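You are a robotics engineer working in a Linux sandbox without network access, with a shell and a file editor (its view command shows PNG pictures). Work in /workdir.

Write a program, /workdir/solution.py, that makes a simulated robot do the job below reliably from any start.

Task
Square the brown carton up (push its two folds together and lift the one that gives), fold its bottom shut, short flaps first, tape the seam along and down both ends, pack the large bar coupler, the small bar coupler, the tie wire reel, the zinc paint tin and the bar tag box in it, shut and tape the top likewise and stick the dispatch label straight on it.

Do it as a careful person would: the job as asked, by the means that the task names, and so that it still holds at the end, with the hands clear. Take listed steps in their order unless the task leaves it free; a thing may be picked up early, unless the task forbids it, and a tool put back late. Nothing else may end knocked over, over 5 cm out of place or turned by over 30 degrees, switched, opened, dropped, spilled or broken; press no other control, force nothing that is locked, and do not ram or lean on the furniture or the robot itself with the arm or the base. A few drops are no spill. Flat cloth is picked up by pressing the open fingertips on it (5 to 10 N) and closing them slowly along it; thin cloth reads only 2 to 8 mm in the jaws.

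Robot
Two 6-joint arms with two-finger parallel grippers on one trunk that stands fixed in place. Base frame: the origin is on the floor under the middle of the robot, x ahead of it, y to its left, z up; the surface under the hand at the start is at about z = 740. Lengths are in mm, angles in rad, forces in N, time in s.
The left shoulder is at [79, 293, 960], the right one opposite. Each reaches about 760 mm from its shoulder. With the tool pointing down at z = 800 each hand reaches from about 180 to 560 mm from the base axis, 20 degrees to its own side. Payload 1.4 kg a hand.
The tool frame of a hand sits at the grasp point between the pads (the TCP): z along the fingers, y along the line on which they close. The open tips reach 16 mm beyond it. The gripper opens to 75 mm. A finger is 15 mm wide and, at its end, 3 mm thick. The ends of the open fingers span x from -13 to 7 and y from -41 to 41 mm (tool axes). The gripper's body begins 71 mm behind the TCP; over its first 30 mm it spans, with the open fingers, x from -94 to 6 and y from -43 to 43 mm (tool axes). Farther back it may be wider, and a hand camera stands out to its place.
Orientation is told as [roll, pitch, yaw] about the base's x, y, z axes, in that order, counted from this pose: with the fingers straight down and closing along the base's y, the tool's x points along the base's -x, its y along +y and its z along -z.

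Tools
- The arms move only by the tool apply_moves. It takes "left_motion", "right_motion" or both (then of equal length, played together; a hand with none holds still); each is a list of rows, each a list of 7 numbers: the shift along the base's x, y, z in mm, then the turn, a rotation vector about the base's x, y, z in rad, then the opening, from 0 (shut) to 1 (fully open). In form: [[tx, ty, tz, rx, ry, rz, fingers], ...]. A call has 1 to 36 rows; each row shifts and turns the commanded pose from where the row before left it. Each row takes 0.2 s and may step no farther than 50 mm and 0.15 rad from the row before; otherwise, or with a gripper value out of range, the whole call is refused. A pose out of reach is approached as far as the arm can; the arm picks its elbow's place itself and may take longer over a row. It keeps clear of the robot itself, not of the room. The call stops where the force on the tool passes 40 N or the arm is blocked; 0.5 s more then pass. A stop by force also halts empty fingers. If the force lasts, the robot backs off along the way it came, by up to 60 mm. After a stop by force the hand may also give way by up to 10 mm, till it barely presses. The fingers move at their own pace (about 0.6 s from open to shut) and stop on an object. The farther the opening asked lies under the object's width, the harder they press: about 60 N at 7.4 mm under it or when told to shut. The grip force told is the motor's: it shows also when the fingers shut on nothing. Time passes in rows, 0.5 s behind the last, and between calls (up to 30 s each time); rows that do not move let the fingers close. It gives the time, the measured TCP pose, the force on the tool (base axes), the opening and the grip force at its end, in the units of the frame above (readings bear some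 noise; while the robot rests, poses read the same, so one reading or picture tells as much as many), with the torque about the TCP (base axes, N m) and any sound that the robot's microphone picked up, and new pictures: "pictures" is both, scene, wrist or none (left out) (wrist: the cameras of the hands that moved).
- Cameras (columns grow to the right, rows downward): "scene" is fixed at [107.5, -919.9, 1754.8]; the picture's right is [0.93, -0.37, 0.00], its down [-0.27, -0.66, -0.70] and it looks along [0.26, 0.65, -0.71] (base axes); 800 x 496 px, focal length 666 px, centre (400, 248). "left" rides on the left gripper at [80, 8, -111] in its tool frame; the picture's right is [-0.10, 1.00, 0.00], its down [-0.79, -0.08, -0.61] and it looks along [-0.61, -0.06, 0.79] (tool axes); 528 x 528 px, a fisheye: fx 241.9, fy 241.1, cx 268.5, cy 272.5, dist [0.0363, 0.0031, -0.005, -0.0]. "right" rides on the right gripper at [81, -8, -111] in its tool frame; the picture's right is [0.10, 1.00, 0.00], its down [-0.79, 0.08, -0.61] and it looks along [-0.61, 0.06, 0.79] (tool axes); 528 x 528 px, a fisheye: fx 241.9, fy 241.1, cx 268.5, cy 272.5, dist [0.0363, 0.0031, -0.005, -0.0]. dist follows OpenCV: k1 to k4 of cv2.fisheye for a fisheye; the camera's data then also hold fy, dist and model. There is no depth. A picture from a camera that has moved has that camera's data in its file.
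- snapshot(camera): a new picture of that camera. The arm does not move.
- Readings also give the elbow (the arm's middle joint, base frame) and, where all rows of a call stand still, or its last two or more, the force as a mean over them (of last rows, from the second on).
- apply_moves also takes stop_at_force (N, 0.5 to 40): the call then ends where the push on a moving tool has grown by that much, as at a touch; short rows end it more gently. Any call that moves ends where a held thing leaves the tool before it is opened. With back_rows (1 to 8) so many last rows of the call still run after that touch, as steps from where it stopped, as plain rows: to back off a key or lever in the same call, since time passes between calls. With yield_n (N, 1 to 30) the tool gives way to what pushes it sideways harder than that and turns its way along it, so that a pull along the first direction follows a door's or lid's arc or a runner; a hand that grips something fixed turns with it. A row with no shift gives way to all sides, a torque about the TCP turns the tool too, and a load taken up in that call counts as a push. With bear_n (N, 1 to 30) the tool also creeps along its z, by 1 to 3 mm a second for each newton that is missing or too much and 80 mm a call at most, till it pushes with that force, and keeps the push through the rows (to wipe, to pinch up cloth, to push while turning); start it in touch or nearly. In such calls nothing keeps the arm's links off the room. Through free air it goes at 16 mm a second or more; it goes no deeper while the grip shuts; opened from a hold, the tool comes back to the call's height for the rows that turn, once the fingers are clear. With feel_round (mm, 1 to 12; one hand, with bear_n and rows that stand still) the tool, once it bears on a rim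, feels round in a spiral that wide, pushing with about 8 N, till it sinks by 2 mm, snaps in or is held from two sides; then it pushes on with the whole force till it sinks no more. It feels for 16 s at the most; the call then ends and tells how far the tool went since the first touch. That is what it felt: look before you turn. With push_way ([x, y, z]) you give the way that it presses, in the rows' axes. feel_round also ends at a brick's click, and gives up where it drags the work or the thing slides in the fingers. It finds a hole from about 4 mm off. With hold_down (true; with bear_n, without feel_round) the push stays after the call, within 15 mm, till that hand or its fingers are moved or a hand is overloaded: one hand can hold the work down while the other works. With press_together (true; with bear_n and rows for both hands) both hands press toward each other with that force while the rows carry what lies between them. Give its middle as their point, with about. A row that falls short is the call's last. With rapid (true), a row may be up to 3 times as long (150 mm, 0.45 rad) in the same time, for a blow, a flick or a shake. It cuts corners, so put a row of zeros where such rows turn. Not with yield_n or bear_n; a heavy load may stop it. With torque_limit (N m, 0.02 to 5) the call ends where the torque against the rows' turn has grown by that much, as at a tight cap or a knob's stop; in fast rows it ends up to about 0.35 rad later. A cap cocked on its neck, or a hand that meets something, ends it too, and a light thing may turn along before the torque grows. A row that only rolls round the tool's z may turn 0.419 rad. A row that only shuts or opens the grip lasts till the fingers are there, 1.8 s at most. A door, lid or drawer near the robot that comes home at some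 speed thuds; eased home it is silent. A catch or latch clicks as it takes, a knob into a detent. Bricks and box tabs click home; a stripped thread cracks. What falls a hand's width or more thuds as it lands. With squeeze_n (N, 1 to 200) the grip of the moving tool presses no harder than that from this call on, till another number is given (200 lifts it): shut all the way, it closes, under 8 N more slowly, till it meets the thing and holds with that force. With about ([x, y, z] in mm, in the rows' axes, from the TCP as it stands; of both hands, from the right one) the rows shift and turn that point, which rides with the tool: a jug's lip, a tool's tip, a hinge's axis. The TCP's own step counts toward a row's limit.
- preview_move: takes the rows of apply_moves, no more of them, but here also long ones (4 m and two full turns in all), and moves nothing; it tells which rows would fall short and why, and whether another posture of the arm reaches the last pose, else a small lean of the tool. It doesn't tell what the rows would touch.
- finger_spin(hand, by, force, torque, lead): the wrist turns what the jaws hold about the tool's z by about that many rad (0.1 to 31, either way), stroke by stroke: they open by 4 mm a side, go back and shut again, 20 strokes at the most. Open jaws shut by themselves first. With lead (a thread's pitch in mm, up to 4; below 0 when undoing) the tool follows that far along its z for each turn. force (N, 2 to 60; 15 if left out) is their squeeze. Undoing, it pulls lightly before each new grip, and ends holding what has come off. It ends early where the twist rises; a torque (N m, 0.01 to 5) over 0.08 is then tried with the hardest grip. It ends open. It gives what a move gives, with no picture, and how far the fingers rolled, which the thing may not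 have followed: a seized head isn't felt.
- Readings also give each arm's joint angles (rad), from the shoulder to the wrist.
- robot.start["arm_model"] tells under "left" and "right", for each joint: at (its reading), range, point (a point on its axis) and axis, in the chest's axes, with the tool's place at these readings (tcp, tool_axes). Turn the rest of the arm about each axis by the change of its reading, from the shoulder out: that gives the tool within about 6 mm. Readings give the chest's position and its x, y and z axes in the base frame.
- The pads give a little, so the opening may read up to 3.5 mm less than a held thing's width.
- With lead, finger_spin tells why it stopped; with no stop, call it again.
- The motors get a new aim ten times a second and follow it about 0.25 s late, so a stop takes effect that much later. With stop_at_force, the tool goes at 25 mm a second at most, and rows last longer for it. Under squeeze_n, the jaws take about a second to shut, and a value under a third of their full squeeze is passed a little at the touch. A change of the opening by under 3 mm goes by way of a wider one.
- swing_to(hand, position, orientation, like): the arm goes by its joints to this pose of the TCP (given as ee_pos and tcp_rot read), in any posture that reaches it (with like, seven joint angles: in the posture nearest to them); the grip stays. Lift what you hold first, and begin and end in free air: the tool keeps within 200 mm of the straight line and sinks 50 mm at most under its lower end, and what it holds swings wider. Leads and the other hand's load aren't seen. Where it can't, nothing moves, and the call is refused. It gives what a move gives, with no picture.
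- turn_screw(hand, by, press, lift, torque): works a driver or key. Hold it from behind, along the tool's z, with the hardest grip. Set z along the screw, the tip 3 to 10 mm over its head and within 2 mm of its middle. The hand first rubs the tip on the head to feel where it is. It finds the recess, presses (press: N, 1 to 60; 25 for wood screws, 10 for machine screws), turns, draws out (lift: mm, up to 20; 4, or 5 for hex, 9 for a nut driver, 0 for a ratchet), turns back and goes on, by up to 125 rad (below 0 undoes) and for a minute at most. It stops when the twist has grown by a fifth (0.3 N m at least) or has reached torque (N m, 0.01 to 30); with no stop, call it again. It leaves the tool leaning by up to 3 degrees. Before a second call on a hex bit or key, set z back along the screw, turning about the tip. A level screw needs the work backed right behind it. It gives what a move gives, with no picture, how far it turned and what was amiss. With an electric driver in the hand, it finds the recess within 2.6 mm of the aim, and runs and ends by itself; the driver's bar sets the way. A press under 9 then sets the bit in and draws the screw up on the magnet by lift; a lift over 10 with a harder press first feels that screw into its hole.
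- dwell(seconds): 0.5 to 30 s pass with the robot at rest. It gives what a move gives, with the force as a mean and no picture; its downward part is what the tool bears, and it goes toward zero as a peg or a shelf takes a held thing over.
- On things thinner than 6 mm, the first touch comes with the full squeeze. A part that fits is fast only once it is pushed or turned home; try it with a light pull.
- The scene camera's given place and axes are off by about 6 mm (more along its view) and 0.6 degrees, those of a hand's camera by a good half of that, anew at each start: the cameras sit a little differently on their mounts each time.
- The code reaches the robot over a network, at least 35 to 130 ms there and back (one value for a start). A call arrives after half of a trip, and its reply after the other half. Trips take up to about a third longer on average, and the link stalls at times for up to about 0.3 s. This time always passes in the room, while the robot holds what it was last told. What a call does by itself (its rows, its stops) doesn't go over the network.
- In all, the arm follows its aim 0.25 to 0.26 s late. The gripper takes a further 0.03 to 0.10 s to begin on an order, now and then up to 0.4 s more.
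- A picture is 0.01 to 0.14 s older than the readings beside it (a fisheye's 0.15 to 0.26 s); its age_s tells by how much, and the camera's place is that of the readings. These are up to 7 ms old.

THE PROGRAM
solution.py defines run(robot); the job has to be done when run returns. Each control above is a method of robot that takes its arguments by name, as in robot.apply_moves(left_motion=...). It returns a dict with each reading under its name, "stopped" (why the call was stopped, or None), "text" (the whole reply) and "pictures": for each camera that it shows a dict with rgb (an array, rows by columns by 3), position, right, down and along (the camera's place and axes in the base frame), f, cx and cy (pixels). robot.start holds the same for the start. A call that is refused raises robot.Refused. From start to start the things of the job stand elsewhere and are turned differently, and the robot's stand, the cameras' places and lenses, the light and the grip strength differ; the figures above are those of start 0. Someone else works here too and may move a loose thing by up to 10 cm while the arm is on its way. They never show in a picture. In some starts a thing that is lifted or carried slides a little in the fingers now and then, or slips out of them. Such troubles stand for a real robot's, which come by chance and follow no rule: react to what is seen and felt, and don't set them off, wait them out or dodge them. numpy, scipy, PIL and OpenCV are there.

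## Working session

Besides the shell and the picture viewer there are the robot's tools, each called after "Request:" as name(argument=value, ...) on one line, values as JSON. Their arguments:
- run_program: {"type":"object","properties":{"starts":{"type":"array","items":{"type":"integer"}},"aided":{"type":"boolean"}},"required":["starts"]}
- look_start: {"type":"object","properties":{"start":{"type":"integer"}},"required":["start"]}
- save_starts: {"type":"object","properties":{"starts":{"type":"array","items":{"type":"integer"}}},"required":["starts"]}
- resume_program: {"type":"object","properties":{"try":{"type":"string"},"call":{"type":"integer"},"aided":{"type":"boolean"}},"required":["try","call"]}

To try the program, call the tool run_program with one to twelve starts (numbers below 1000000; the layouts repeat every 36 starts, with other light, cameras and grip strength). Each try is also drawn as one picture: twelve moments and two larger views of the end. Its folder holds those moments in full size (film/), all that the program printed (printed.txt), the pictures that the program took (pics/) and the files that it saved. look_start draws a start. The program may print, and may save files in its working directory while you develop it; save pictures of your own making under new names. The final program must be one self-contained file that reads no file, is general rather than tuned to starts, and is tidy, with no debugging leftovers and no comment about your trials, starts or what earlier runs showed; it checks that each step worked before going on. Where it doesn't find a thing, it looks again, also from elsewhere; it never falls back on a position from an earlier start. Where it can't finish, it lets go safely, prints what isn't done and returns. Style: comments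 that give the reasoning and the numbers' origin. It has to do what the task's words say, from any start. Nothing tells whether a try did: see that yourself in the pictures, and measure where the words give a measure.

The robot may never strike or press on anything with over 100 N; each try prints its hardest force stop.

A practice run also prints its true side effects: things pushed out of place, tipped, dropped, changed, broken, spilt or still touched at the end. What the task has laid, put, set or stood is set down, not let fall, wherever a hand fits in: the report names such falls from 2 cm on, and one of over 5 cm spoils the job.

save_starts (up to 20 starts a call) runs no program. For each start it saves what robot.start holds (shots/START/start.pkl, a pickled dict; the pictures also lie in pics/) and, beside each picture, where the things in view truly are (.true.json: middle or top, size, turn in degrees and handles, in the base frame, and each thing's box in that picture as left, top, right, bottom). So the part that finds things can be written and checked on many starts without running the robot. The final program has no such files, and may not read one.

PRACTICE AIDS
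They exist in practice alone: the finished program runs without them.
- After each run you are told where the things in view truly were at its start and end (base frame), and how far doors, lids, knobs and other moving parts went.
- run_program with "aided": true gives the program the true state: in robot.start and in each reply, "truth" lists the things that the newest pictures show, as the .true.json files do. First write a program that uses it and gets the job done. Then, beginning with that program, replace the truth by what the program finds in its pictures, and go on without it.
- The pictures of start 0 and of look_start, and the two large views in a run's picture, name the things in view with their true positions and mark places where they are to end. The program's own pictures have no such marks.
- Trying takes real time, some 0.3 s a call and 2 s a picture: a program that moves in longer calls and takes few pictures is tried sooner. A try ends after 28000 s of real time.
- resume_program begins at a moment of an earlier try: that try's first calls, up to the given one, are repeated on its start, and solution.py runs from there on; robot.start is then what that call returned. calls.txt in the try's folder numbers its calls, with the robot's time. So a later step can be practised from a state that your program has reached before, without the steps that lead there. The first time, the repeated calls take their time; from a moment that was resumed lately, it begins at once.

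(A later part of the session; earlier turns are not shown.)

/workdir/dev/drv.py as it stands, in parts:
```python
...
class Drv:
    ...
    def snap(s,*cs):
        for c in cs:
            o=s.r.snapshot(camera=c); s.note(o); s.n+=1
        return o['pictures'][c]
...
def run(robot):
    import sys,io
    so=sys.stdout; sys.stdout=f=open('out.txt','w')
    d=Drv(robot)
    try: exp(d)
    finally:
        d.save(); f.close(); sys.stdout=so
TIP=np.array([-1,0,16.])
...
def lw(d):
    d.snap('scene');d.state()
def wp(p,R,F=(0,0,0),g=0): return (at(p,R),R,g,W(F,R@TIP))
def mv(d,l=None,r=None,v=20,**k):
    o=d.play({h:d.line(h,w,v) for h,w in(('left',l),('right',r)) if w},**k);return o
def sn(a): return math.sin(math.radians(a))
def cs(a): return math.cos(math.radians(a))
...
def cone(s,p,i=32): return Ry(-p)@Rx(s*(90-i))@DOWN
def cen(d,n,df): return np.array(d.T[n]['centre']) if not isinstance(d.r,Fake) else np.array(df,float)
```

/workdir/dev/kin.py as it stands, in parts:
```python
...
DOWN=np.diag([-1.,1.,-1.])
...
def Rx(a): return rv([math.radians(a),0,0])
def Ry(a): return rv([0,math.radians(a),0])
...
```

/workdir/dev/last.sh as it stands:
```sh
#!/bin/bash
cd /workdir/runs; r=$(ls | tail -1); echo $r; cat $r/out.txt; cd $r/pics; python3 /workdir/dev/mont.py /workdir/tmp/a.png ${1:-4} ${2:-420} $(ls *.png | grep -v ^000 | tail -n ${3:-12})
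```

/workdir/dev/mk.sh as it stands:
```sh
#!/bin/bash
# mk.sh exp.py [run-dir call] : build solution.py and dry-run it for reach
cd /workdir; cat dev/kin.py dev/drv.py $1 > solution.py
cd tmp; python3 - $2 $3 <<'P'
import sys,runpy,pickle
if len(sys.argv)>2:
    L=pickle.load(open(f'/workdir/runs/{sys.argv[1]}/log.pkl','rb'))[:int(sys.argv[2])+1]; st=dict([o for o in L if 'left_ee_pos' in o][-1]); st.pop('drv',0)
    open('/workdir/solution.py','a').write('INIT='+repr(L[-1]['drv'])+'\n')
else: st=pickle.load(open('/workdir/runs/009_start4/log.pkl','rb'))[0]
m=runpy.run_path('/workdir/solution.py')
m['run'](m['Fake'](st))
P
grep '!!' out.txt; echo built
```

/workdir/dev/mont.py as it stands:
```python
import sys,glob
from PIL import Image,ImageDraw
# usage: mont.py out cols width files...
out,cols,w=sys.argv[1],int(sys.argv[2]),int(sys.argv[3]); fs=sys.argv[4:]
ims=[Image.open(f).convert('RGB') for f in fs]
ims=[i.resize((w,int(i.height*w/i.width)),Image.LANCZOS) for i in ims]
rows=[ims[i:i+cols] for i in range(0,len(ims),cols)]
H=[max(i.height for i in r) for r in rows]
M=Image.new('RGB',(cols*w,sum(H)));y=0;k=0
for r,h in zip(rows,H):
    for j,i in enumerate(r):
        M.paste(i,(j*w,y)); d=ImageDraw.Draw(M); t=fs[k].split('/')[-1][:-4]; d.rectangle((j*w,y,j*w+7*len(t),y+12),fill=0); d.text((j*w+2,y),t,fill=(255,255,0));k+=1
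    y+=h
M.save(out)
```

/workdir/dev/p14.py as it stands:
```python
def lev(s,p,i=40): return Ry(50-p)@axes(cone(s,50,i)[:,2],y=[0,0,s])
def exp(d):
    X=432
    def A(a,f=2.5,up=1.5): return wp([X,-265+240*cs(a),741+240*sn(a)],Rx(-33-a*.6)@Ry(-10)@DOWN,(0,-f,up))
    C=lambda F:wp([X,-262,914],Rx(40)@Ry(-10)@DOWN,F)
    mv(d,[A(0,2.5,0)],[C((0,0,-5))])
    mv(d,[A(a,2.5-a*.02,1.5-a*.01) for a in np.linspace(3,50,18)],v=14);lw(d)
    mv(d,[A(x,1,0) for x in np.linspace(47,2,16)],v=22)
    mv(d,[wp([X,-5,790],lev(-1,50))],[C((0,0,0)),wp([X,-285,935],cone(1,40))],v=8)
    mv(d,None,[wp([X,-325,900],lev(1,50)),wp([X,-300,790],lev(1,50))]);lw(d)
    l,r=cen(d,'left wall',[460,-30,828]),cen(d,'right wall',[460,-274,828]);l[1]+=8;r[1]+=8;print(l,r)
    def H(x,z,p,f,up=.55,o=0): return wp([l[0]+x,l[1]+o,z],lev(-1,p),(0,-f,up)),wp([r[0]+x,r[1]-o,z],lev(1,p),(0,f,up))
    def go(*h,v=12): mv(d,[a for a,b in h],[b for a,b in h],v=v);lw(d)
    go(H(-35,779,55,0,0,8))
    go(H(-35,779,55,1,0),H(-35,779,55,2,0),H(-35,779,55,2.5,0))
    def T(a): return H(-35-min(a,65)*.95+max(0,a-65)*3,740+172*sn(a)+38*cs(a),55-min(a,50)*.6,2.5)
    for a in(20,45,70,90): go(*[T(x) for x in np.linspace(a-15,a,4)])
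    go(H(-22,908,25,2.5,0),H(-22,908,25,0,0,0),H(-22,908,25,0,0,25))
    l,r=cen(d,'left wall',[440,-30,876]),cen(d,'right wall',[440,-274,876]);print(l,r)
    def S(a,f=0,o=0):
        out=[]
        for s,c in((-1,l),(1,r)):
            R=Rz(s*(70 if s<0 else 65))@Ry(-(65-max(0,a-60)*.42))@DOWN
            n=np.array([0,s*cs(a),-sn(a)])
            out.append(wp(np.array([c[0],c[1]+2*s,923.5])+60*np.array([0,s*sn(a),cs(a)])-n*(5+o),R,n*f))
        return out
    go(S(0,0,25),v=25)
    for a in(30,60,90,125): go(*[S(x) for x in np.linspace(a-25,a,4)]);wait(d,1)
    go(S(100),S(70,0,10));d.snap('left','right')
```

Request:
resume_program(try="026_start4", call=32, aided=true)

```text
start 4: the program ran to its end; ended at 88 s after 39 calls; force stops 0; side effects: none; picture: runs/031_start4/film.png
truly, at the start (base frame, mm): brown carton middle [460.0, -145.0, 742.0], turned -90.0 degrees; large bar coupler middle [297.0, 89.0, 756.0], turned -177.0 degrees; brown carton inside top [415.0, -145.0, 828.0], turned -90.0 degrees; small bar coupler middle [340.0, 220.0, 753.0], turned -120.0 degrees; tie wire reel middle [488.0, 22.0, 755.0], turned 95.0 degrees; zinc paint tin middle [362.0, 138.0, 760.0], turned 86.0 degrees; bar tag box middle [444.0, 137.0, 755.0], turned 88.0 degrees; dispatch label middle [605.0, 70.0, 815.0], turned -90.0 degrees; brown carton left bottom flap middle [370.0, -110.0, 749.0], turned to 0.0 degrees (shut 90.0, open 0.0); brown carton front bottom flap middle [366.0, -145.0, 742.0], turned to 0.0 degrees (shut 90.0, open 0.0); brown carton left wall middle [460.0, -110.0, 749.0], turned to 2.0 degrees (shut 90.0, open 0.0); label feeder middle [631.0, 70.0, 777.0], turned -90.0 degrees; brown carton back bottom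 flap middle [366.0, -315.0, 752.0], turned to 0.0 degrees (shut 90.0, open 0.0); brown carton left top flap middle [550.0, -110.0, 749.0], turned to 0.0 degrees (shut 90.0, open 0.0); brown carton back wall middle [460.0, -315.0, 752.0], turned to 178.0 degrees (shut 90.0, open 0.0); brown carton front top flap middle [554.0, -145.0, 742.0], turned to 0.0 degrees (shut 90.0, open 0.0)
truly, at the end (base frame, mm): brown carton middle [484.0, -96.0, 742.0], turned -98.0 degrees; large bar coupler middle [297.0, 89.0, 756.0], turned -177.0 degrees; brown carton inside top [440.0, -89.0, 828.0], turned -98.0 degrees; small bar coupler middle [340.0, 220.0, 753.0], turned -120.0 degrees; tie wire reel middle [493.0, 52.0, 755.0], turned 110.0 degrees; zinc paint tin middle [362.0, 138.0, 760.0], turned 86.0 degrees; bar tag box middle [444.0, 137.0, 755.0], turned 88.0 degrees; dispatch label middle [605.0, 70.0, 815.0], turned -90.0 degrees; brown carton back wall middle [460.0, -255.0, 801.0], turned to 161.0 degrees (shut 90.0, open 0.0); brown carton back bottom flap middle [368.0, -241.0, 801.0], turned to 0.1 degrees (shut 90.0, open 0.0); brown carton back top flap middle [553.0, -268.0, 801.0], turned to 0.0 degrees (shut 90.0, open 0.0); brown carton left wall middle [490.0, -56.0, 773.0], turned to 19.0 degrees (shut 90.0, open 0.0); brown carton right bottom flap middle [366.0, -281.0, 769.0], turned to -0.0 degrees (shut 90.0, open 0.0); brown carton left bottom flap middle [401.0, -43.0, 773.0], turned to 0.0 degrees (shut 90.0, open 0.0); brown carton left top flap middle [579.0, -69.0, 773.0], turned to 0.7 degrees (shut 90.0, open 0.0); brown carton front bottom flap middle [391.0, -82.0, 742.0], turned to 0.3 degrees (shut 90.0, open 0.0)
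truly, parts that move: brown carton left bottom flap turns from 90 (shut) to 0 (open) degrees: 0 at the start, 0 to 0 on the way, 0 at the end; brown carton front bottom flap turns from 90 (shut) to 0 (open) degrees: 0 at the start, 0 to 0.4 on the way, 0.3 at the end; brown carton left wall turns from 90 (shut) to 0 (open) degrees: 2 at the start, 2 to 135 on the way, 19 at the end; brown carton back bottom flap turns from 90 (shut) to 0 (open) degrees: 0 at the start, 0 to 0.1 on the way, 0.1 at the end; brown carton left top flap turns from 90 (shut) to 0 (open) degrees: 0 at the start, 0 to 0.7 on the way, 0.7 at the end; brown carton back wall turns from 90 (shut) to 0 (open) degrees: 178 at the start, 45 to 178 on the way, 161 at the end; brown carton front top flap turns from 90 (shut) to 0 (open) degrees: 0 at the start, 0 to 0 on the way, 0 at the end; brown carton right wall turns from 90 (shut) to 0 (open) degrees: 92.9 at the start, 11.1 to 135 on the way, 19 at the end
```

```bash
cd /workdir && bash dev/last.sh 3 420 3 | cut -c1-130 | tail -n +7
```

```text
37  l tip 432,-5,792 e 0,0,2 0,-0,-0 F 0,-0,-0
37  r tip 433,-285,938 e 1,-0,3 -0,-0,-0 F -2,2,0
38  r tip 434,-301,796 e 2,-1,6 0,-1,-0 F -1,-0,1
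      carton [483.0, -97.0, 742.0] -97.0 0 bbf=0 fbf=0 lbf=0 rbf=-0 btf=0 ftf=0? ltf=0? rtf=-0 bw=163.7 lw=16.3 rw=16.3
[488. -50. 769.] [ 459. -290.  766.]
40  l tip 453,-40,781 e -0,2,2 -0,0,-0 F 0,0,1
40  r tip 426,-298,783 e 2,-0,4 -0,-0,-0 F -1,1,1
      carton [483.0, -96.0, 742.0] -97.0 0 bbf=0 fbf=0 lbf=0 rbf=-0 btf=0 ftf=0? ltf=0? rtf=-0 bw=168.6 lw=11.4 rw=11.4
42  l tip 449,-56,785 e -4,-6,5 -1,-0,-2 F 0,0,1
42  r tip 422,-287,782 e -2,3,3 1,1,0 F -1,-2,0
      carton [483.0, -95.0, 742.0] -98.0 0 bbf=0 fbf=0 lbf=0 rbf=-0 btf=0 ftf=0? ltf=0? rtf=-0 bw=168.9 lw=11.1 rw=11.1
44  l tip 432,-58,843 e -2,-8,8 -2,-2,-1 F 1,-0,-0
44  r tip 401,-280,838 e -3,9,3 3,1,0 F 0,-0,-1
      carton [484.0, -96.0, 742.0] -98.0 0 bbf=0 fbf=0 lbf=0 rbf=-0 btf=0 ftf=0? ltf=0? rtf=-0 bw=161.0 lw=19.0 rw=19.0
46  l tip 408,-57,894 e -2,-7,5 -1,-1,-1 F -1,0,-1
46  r tip 378,-279,894 e -3,10,5 3,1,0 F -0,-0,0
      carton [484.0, -96.0, 742.0] -98.0 0 bbf=0 fbf=0 lbf=0 rbf=-0 btf=0 ftf=0? ltf=0? rtf=-0? bw=161.0 lw=19.0 rw=19.0
48  l tip 404,-58,926 e -2,-8,11 -2,-1,-1 F -0,0,-1
48  r tip 375,-282,923 e -3,8,8 2,0,-0 F -1,-0,-0
      carton [484.0, -96.0, 742.0] -98.0 0 bbf=0 fbf=0 lbf=0 rbf=-0 btf=0 ftf=0? ltf=0? rtf=-0? bw=161.0 lw=19.0 rw=19.0
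50  l tip 464,-59,922 e -2,-9,9 -2,-1,-1 F -2,-0,-1
50  r tip 434,-284,919 e -3,6,7 2,1,0 F 0,0,0
      carton [484.0, -96.0, 742.0] -98.0 0 bbf=0 fbf=0? lbf=0 rbf=-0 btf=0 ftf=0? ltf=0? rtf=-0 bw=161.0 lw=19.0 rw=19.0
52  l tip 467,-25,904 e 1,-0,-4 0,0,0 F 2,-0,0
52  r tip 438,-313,910 e 0,2,2 0,-0,-0 F -2,1,-0
      carton [484.0, -96.0, 742.0] -98.0 0 bbf=0 fbf=0? lbf=0 rbf=-0 btf=0 ftf=0? ltf=0? rtf=-0 bw=161.0 lw=19.0 rw=19.0
[490. -56. 773.] [ 455. -295.  770.]
54  l tip 492,-27,979 e 2,1,-4 0,1,1 F -0,-1,0
54  r tip 454,-323,980 e -1,0,-3 -0,1,0 F -1,2,-2
      carton [484.0, -96.0, 742.0] -98.0 0 bbf=0 fbf=0? lbf=0 rbf=-0 btf=0 ftf=0? ltf=0? rtf=-0 bw=161.0 lw=19.0 rw=19.0
56  l tip 488,-82,979 e -2,2,1 0,0,-0 F -0,0,-1
56  r tip 456,-268,977 e 1,-1,-1 0,0,-0 F 1,0,0
      carton [484.0, -96.0, 742.0] -98.0 0 bbf=0 fbf=0? lbf=0 rbf=-0 btf=0 ftf=0? ltf=0? rtf=-0 bw=161.0 lw=19.0 rw=19.0
58 t 76.2 F [-1.9, 0.0, 0.2] [-0.4, -0.3, -0.3]
59  l tip 490,-105,959 e -0,2,1 0,0,-0 F -2,2,0
59  r tip 455,-245,957 e 0,-1,-0 0,0,-0 F 1,0,1
      carton [484.0, -96.0, 742.0] -98.0 0 bbf=0 fbf=0? lbf=0 rbf=-0 btf=0 ftf=0? ltf=1 rtf=-0? bw=161.0 lw=19.0 rw=19.0
61 t 79.5 F [-0.4, 0.9, -0.4] [0.2, 0.2, 0.1]
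62  l tip 491,-117,930 e 1,1,1 -0,0,0 F -3,2,-1
62  r tip 454,-233,931 e -1,-0,2 0,-0,0 F -0,-0,-0
      carton [484.0, -96.0, 742.0] -98.0 0 bbf=0 fbf=0? lbf=0 rbf=-0 btf=0 ftf=0? ltf=1 rtf=-0? bw=161.0 lw=19.0 rw=19.0
64 t 82.6 F [-1.4, 0.8, 0.5] [-0.5, -0.2, 0.1]
65  l tip 492,-109,896 e 2,1,3 -0,-0,0 F -3,2,-1
65  r tip 454,-240,895 e -1,1,2 0,-0,-0 F -0,0,1
      carton [484.0, -96.0, 742.0] -98.0 0 bbf=0 fbf=0? lbf=0 rbf=-0 btf=0 ftf=0? ltf=1 rtf=-0? bw=161.0 lw=19.0 rw=19.0
67 t 85.8 F [-0.4, 1.0, -0.1] [0.0, 0.6, 0.5]
68  l tip 490,-111,956 e 0,-2,-2 0,0,0 F 2,-2,0
68  r tip 455,-241,956 e -0,1,-2 -0,0,-0 F 0,-0,-0
      carton [484.0, -96.0, 742.0] -98.0 0 bbf=0 fbf=0? lbf=0 rbf=-0 btf=0 ftf=0? ltf=1 rtf=-0? bw=161.0 lw=19.0 rw=19.0
```

View /workdir/tmp/a.png

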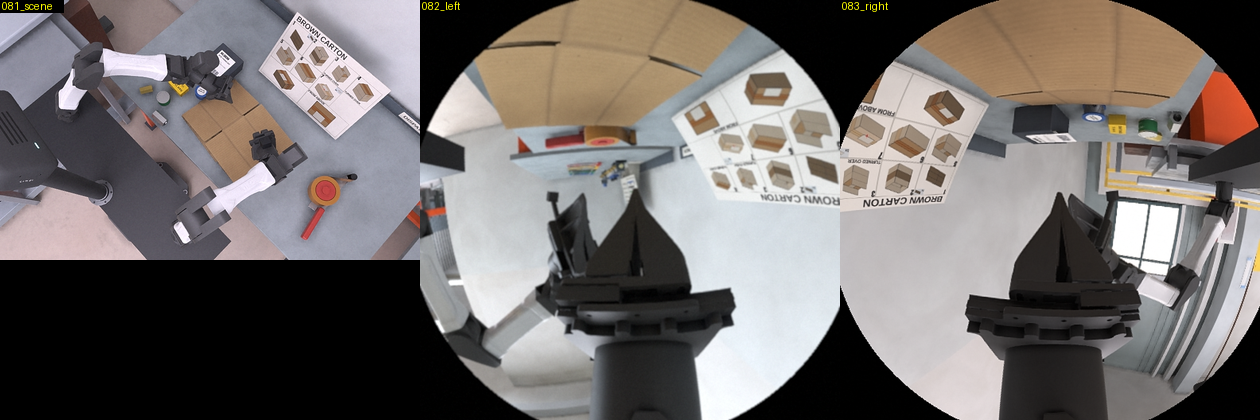

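```bash
cd /workdir && cat >> dev/drv.py <<'E'
def need(d,ok):
    if not isinstance(d.r,Fake) and not ok(): d.snap('left','right'); raise SystemExit
def ang(d,n): return d.T[n]['now']
E
python3 - <<'E'
s=open('/workdir/dev/drv.py').read()
s=s.replace("    try: exp(d)\n","    try: exp(d)\n    except SystemExit: print('ABORT')\n")
open('/workdir/dev/drv.py','w').write(s)
s=open('/workdir/dev/p14.py').read()
s=s.replace("[C((0,0,0)),wp([X,-285,935],cone(1,40))]","[wp([X,-296,910],Rx(40)@Ry(-10)@DOWN,(0,0,-.5)),wp([X,-325,930],cone(1,30))]")
s=s.replace("wp([X,-325,900],lev(1,50)),wp([X,-300,790]","wp([X,-365,910],lev(1,50)),wp([X,-355,850],lev(1,50)),wp([X,-320,790]")
s=s.replace("l[1]+=8;","need(d,lambda:ang(d,'right wall')>68);l[1]+=8;")
s=s.replace("    go(H(-22,908,25,2.5,0)","    need(d,lambda:d.T['brown carton']['tilt']>80)\n    go(H(-22,908,25,2.5,0)")
open('/workdir/dev/p14.py','w').write(s)
E
bash dev/mk.sh dev/p14.py 026_start4 32 2>&1 | tail
```

```text
built
```

Request:
resume_program(try="026_start4", call=32, aided=true)

```text
start 4: the program ran to its end; ended at 68 s after 21 calls; force stops 0; side effects: none; picture: runs/032_start4/film.png
truly, at the start (base frame, mm): brown carton middle [460.0, -145.0, 742.0], turned -90.0 degrees; large bar coupler middle [297.0, 89.0, 756.0], turned -177.0 degrees; brown carton inside top [415.0, -145.0, 828.0], turned -90.0 degrees; small bar coupler middle [340.0, 220.0, 753.0], turned -120.0 degrees; tie wire reel middle [488.0, 22.0, 755.0], turned 95.0 degrees; zinc paint tin middle [362.0, 138.0, 760.0], turned 86.0 degrees; bar tag box middle [444.0, 137.0, 755.0], turned 88.0 degrees; dispatch label middle [605.0, 70.0, 815.0], turned -90.0 degrees; brown carton left bottom flap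 middle [370.0, -110.0, 749.0], turned to 0.0 degrees (shut 90.0, open 0.0); brown carton front bottom flap middle [366.0, -145.0, 742.0], turned to 0.0 degrees (shut 90.0, open 0.0); brown carton left wall middle [460.0, -110.0, 749.0], turned to 2.0 degrees (shut 90.0, open 0.0); label feeder middle [631.0, 70.0, 777.0], turned -90.0 degrees; brown carton back bottom flap middle [366.0, -315.0, 752.0], turned to 0.0 degrees (shut 90.0, open 0.0); brown carton left top flap middle [550.0, -110.0, 749.0], turned to 0.0 degrees (shut 90.0, open 0.0); brown carton back wall middle [460.0, -315.0, 752.0], turned to 178.0 degrees (shut 90.0, open 0.0); brown carton front top flap middle [554.0, -145.0, 742.0], turned to 0.0 degrees (shut 90.0, open 0.0)
truly, at the end (base frame, mm): brown carton middle [407.0, -128.0, 742.0], turned -88.0 degrees; large bar coupler middle [297.0, 89.0, 756.0], turned -177.0 degrees; small bar coupler middle [340.0, 220.0, 753.0], turned -120.0 degrees; tie wire reel middle [488.0, 22.0, 755.0], turned 95.0 degrees; zinc paint tin middle [362.0, 138.0, 760.0], turned 86.0 degrees; bar tag box middle [444.0, 137.0, 755.0], turned 88.0 degrees; dispatch label middle [605.0, 70.0, 815.0], turned -90.0 degrees; brown carton right wall middle [412.0, -273.0, 825.0], turned to 74.4 degrees (shut 90.0, open 0.0); brown carton left wall middle [403.0, -29.0, 826.0], turned to 74.4 degrees (shut 90.0, open 0.0); brown carton right top flap middle [502.0, -269.0, 825.0], turned to -0.0 degrees (shut 90.0, open 0.0); brown carton left top flap middle [493.0, -26.0, 826.0], turned to 0.1 degrees (shut 90.0, open 0.0); brown carton back wall middle [409.0, -173.0, 909.0], turned to 105.6 degrees (shut 90.0, open 0.0); brown carton back top flap middle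 [502.0, -170.0, 909.0], turned to 0.1 degrees (shut 90.0, open 0.0); brown carton right bottom flap middle [322.0, -276.0, 825.0], turned to -0.0 degrees (shut 90.0, open 0.0); brown carton left bottom flap middle [313.0, -32.0, 826.0], turned to 0.0 degrees (shut 90.0, open 0.0); brown carton back bottom flap middle [315.0, -177.0, 909.0], turned to 0.1 degrees (shut 90.0, open 0.0)
truly, parts that move: brown carton left bottom flap turns from 90 (shut) to 0 (open) degrees: 0 at the start, 0 to 0 on the way, 0 at the end; brown carton front bottom flap turns from 90 (shut) to 0 (open) degrees: 0 at the start, 0 to 0.4 on the way, 0.4 at the end; brown carton left wall turns from 90 (shut) to 0 (open) degrees: 2 at the start, 2 to 135 on the way, 74.4 at the end; brown carton back bottom flap turns from 90 (shut) to 0 (open) degrees: 0 at the start, 0 to 0.1 on the way, 0.1 at the end; brown carton left top flap turns from 90 (shut) to 0 (open) degrees: 0 at the start, 0 to 0.1 on the way, 0.1 at the end; brown carton back wall turns from 90 (shut) to 0 (open) degrees: 178 at the start, 45 to 178 on the way, 105.6 at the end; brown carton front top flap turns from 90 (shut) to 0 (open) degrees: 0 at the start, 0 to 0 on the way, 0 at the end; brown carton right wall turns from 90 (shut) to 0 (open) degrees: 92.9 at the start, 59.9 to 135 on the way, 74.4 at the end
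```

```bash
cd /workdir && bash dev/last.sh 3 420 3 | cut -c1-130 | tail -n +7
```

```text
37  l tip 431,-5,792 e -1,-0,2 0,-0,-0 F -0,-0,-0
37  r tip 433,-325,931 e 1,-0,1 -0,-0,-0 F 0,-1,0
38  r tip 433,-321,794 e 1,-1,4 -0,-1,-0 F 0,-1,-0
      carton [461.0, -156.0, 742.0] -89.0 0 bbf=0 fbf=0 lbf=0 rbf=-0 btf=0? ftf=0? ltf=0 rtf=-0 bw=105.4 lw=74.6 rw=74.6
[460. -49. 826.] [ 463. -293.  825.]
40  l tip 425,-40,781 e 0,1,2 -0,-0,-0 F 1,0,1
40  r tip 429,-303,781 e 1,-2,2 -0,-0,-0 F -0,1,0
      carton [461.0, -156.0, 742.0] -89.0 0 bbf=0 fbf=0 lbf=0 rbf=-0 btf=0? ftf=0? ltf=0 rtf=-0 bw=105.4 lw=74.6 rw=74.6
42  l tip 426,-48,781 e 1,1,2 -0,-0,-0 F 1,2,0
42  r tip 427,-293,778 e -1,-0,-1 -0,-0,-0 F -0,-2,-1
      carton [463.0, -156.0, 748.0] -90.0 3 bbf=0 fbf=0 lbf=0 rbf=-0 btf=0? ftf=0 ltf=0 rtf=-0 bw=113.1 lw=66.9 rw=66.9
44  l tip 406,-54,841 e 0,-5,6 -1,-1,-1 F 0,1,-1
44  r tip 408,-287,834 e -1,6,-0 1,0,0 F 1,-2,-2
      carton [446.0, -136.0, 758.0] -89.0 8 bbf=0 fbf=0 lbf=0 rbf=-0 btf=0 ftf=0? ltf=0 rtf=-0 bw=120.1 lw=60.0 rw=59.9
46  l tip 381,-51,889 e -1,-2,1 -1,-0,-0 F -0,1,-1
46  r tip 383,-286,889 e -2,7,0 1,0,0 F 1,-2,-0
      carton [417.0, -124.0, 765.0] -89.0 9 bbf=0 fbf=0 lbf=0 rbf=-0 btf=0 ftf=0? ltf=0 rtf=-0 bw=118.6 lw=61.4 rw=61.4
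48  l tip 377,-57,926 e -1,-8,11 -2,-2,-1 F -1,0,-0
48  r tip 379,-286,919 e -2,7,4 1,0,0 F -1,0,-1
      carton [407.0, -128.0, 742.0] -88.0 0 bbf=0 fbf=0? lbf=0 rbf=-0 btf=0 ftf=0? ltf=0 rtf=-0 bw=105.6 lw=74.4 rw=74.4
50  l tip 436,-57,922 e -2,-8,10 -2,-1,-1 F -1,-0,-1
50  r tip 437,-286,919 e -4,7,6 2,1,-0 F 0,0,0
      carton [407.0, -128.0, 742.0] -88.0 0 bbf=0 fbf=0? lbf=0 rbf=-0 btf=0 ftf=0? ltf=0 rtf=-0 bw=105.6 lw=74.4 rw=74.4
ABORT
```

```bash
cd /workdir && python3 - <<'E'
s=open('/workdir/dev/p14.py').read()
a=s.index("    X=432"); b=s.index("    l,r=cen(d,'left wall',[440")
s=s[:a]+'''    def H(x,a,f,up=.55,o=0,dz=0):
        z=740+172*sn(a)+45*cs(a)+dz;p=55-min(a,50)*.6;e=12
        return wp([460+x-e*sn(a),-37+o,z-e*cs(a)-2],lev(-1,p),(0,-f,up)),wp([463+x+e*sn(a),-280-o,z+e*cs(a)],lev(1,p),(0,f,up))
    def go(*h,v=12): mv(d,[a for a,b in h],[b for a,b in h],v=v);lw(d)
    go(H(-35,0,0,0,12))
    go(H(-35,0,1,0),H(-35,0,2,0),H(-35,0,3,0))
    def T(a): return H(-35-min(a,65)*.95+max(0,a-65)*3,a,3)
    for a in(20,45,70,90):
        go(*[T(x) for x in np.linspace(a-15,a,4)]);need(d,lambda:d.T['brown carton']['tilt']>a-35)
    need(d,lambda:d.T['brown carton']['tilt']>75)
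    go(H(-22,90,3,0,dz=-4),H(-22,90,0,0,0,-4),H(-22,90,0,0,25))
'''+s[b:]
open('/workdir/dev/p15.py','w').write(s)
E
bash dev/mk.sh dev/p15.py 032_start4 39 2>&1 | tail
```

```text
built
```

Request:
resume_program(try="032_start4", call=39, aided=true)

```text
start 4: the program ran to its end; ended at 65 s after 12 calls; force stops 0; side effects: none; picture: runs/033_start4/film.png
truly, at the start (base frame, mm): brown carton middle [460.0, -145.0, 742.0], turned -90.0 degrees; large bar coupler middle [297.0, 89.0, 756.0], turned -177.0 degrees; brown carton inside top [415.0, -145.0, 828.0], turned -90.0 degrees; small bar coupler middle [340.0, 220.0, 753.0], turned -120.0 degrees; tie wire reel middle [488.0, 22.0, 755.0], turned 95.0 degrees; zinc paint tin middle [362.0, 138.0, 760.0], turned 86.0 degrees; bar tag box middle [444.0, 137.0, 755.0], turned 88.0 degrees; dispatch label middle [605.0, 70.0, 815.0], turned -90.0 degrees; brown carton left bottom flap middle [370.0, -110.0, 749.0], turned to 0.0 degrees (shut 90.0, open 0.0); brown carton front bottom flap middle [366.0, -145.0, 742.0], turned to 0.0 degrees (shut 90.0, open 0.0); brown carton left wall middle [460.0, -110.0, 749.0], turned to 2.0 degrees (shut 90.0, open 0.0); label feeder middle [631.0, 70.0, 777.0], turned -90.0 degrees; brown carton back bottom flap middle [366.0, -315.0, 752.0], turned to 0.0 degrees (shut 90.0, open 0.0); brown carton left top flap middle [550.0, -110.0, 749.0], turned to 0.0 degrees (shut 90.0, open 0.0); brown carton back wall middle [460.0, -315.0, 752.0], turned to 178.0 degrees (shut 90.0, open 0.0); brown carton front top flap middle [554.0, -145.0, 742.0], turned to 0.0 degrees (shut 90.0, open 0.0)
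truly, at the end (base frame, mm): brown carton middle [415.0, -135.0, 742.0], turned -84.0 degrees; large bar coupler middle [297.0, 89.0, 756.0], turned -177.0 degrees; small bar coupler middle [340.0, 220.0, 753.0], turned -120.0 degrees; tie wire reel middle [488.0, 23.0, 755.0], turned 96.0 degrees; zinc paint tin middle [362.0, 138.0, 760.0], turned 86.0 degrees; bar tag box middle [444.0, 137.0, 755.0], turned 88.0 degrees; dispatch label middle [605.0, 70.0, 815.0], turned -90.0 degrees; brown carton right bottom flap middle [342.0, -287.0, 825.0], turned to -0.0 degrees (shut 90.0, open 0.0); brown carton back bottom flap middle [327.0, -188.0, 910.0], turned to 0.1 degrees (shut 90.0, open 0.0); brown carton left bottom flap middle [315.0, -45.0, 826.0], turned to 0.0 degrees (shut 90.0, open 0.0); brown carton back wall middle [420.0, -178.0, 910.0], turned to 104.9 degrees (shut 90.0, open 0.0); brown carton right wall middle [431.0, -277.0, 825.0], turned to 75.1 degrees (shut 90.0, open 0.0); brown carton left wall middle [404.0, -35.0, 826.0], turned to 75.1 degrees (shut 90.0, open 0.0); brown carton left top flap middle [493.0, -26.0, 826.0], turned to 0.6 degrees (shut 90.0, open 0.0); brown carton right top flap middle [521.0, -267.0, 825.0], turned to -0.0 degrees (shut 90.0, open 0.0); brown carton back top flap middle [513.0, -168.0, 910.0], turned to 0.1 degrees (shut 90.0, open 0.0)
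truly, parts that move: brown carton left bottom flap turns from 90 (shut) to 0 (open) degrees: 0 at the start, 0 to 0 on the way, 0 at the end; brown carton front bottom flap turns from 90 (shut) to 0 (open) degrees: 0 at the start, 0 to 0.4 on the way, 0.2 at the end; brown carton left wall turns from 90 (shut) to 0 (open) degrees: 2 at the start, 2 to 135 on the way, 75.1 at the end; brown carton back bottom flap turns from 90 (shut) to 0 (open) degrees: 0 at the start, 0 to 0.1 on the way, 0.1 at the end; brown carton left top flap turns from 90 (shut) to 0 (open) degrees: 0 at the start, 0 to 0.6 on the way, 0.6 at the end; brown carton back wall turns from 90 (shut) to 0 (open) degrees: 178 at the start, 45 to 178 on the way, 104.9 at the end; brown carton front top flap turns from 90 (shut) to 0 (open) degrees: 0 at the start, 0 to 0 on the way, 0 at the end; brown carton right wall turns from 90 (shut) to 0 (open) degrees: 92.9 at the start, 59.1 to 135 on the way, 75.1 at the end
```

```bash
cd /workdir && bash dev/last.sh 3 420 3 | cut -c1-130
```

```text
033_start4
40  l tip 424,-24,772 e -1,2,1 0,0,-0 F -0,1,0
40  r tip 428,-295,795 e 0,-3,-2 -0,0,-0 F 0,-2,0
      carton [462.0, -153.0, 742.0] -90.0 0 bbf=0 fbf=0 lbf=0 rbf=-0 btf=0 ftf=0? ltf=0 rtf=-0 bw=105.5 lw=74.5 rw=74.5
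42  l tip 427,-36,774 e 2,1,2 -0,-1,0 F -0,2,1
42  r tip 426,-280,795 e -2,0,-2 0,0,0 F -0,-2,-1
      carton [467.0, -150.0, 759.0] -90.0 8 bbf=0 fbf=0 lbf=0 rbf=-0 btf=0? ftf=0 ltf=0 rtf=-0 bw=112.0 lw=68.0 rw=68.0
44  l tip 403,-42,834 e 1,-5,5 -1,-1,-1 F 1,1,-1
44  r tip 411,-274,852 e -2,6,-0 1,0,0 F 0,-2,-1
      carton [446.0, -132.0, 769.0] -88.0 13 bbf=0 fbf=0 lbf=0 rbf=-0 btf=0 ftf=0? ltf=0 rtf=-0 bw=120.9 lw=59.1 rw=59.1
46  l tip 372,-41,885 e -2,-4,2 -1,-1,-1 F 1,0,0
46  r tip 392,-273,905 e -2,7,3 2,1,0 F -1,-1,0
      carton [418.0, -126.0, 778.0] -86.0 15 bbf=0 fbf=0 lbf=0 rbf=-0 btf=0? ftf=0? ltf=0 rtf=-0 bw=119.0 lw=61.0 rw=61.0
48  l tip 365,-46,924 e -2,-8,12 -2,-2,-1 F -1,1,-0
48  r tip 389,-273,925 e -3,6,3 2,0,0 F -1,0,-0
      carton [415.0, -135.0, 743.0] -84.0 0 bbf=0 fbf=0? lbf=0 rbf=-0 btf=0 ftf=0? ltf=1 rtf=-0 bw=96.2 lw=83.8 rw=83.8
ABORT
```

```bash
cd /workdir; ls; ls dev runs | head -100
```

```text
dev
pics
runs
shots
solution.py
start0
tmp
dev:
cal1.py
cal2.py
cal3.py
cam.py
crop.py
drv.py
kin.py
last.sh
lay.py
mk.sh
mont.py
p1.py
p10.py
p11.py
p12.py
p13.py
p14.py
p15.py
p2.py
p3.py
p4.py
p5.py
p6.py
p7.py
p8.py
p9.py

runs:
003_start4
004_start4
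005_start4
006_start11
006_start34
006_start4
006_start5
007_start4
008_start4
009_start4
010_start4
011_start4
012_start4
013_start4
014_start4
015_start4
016_start4
017_start4
018_start4
019_start4
020_start4
021_start4
022_start4
023_start4
024_start4
025_start4
026_start4
027_start4
028_start4
029_start4
030_start4
031_start4
032_start4
033_start4
```

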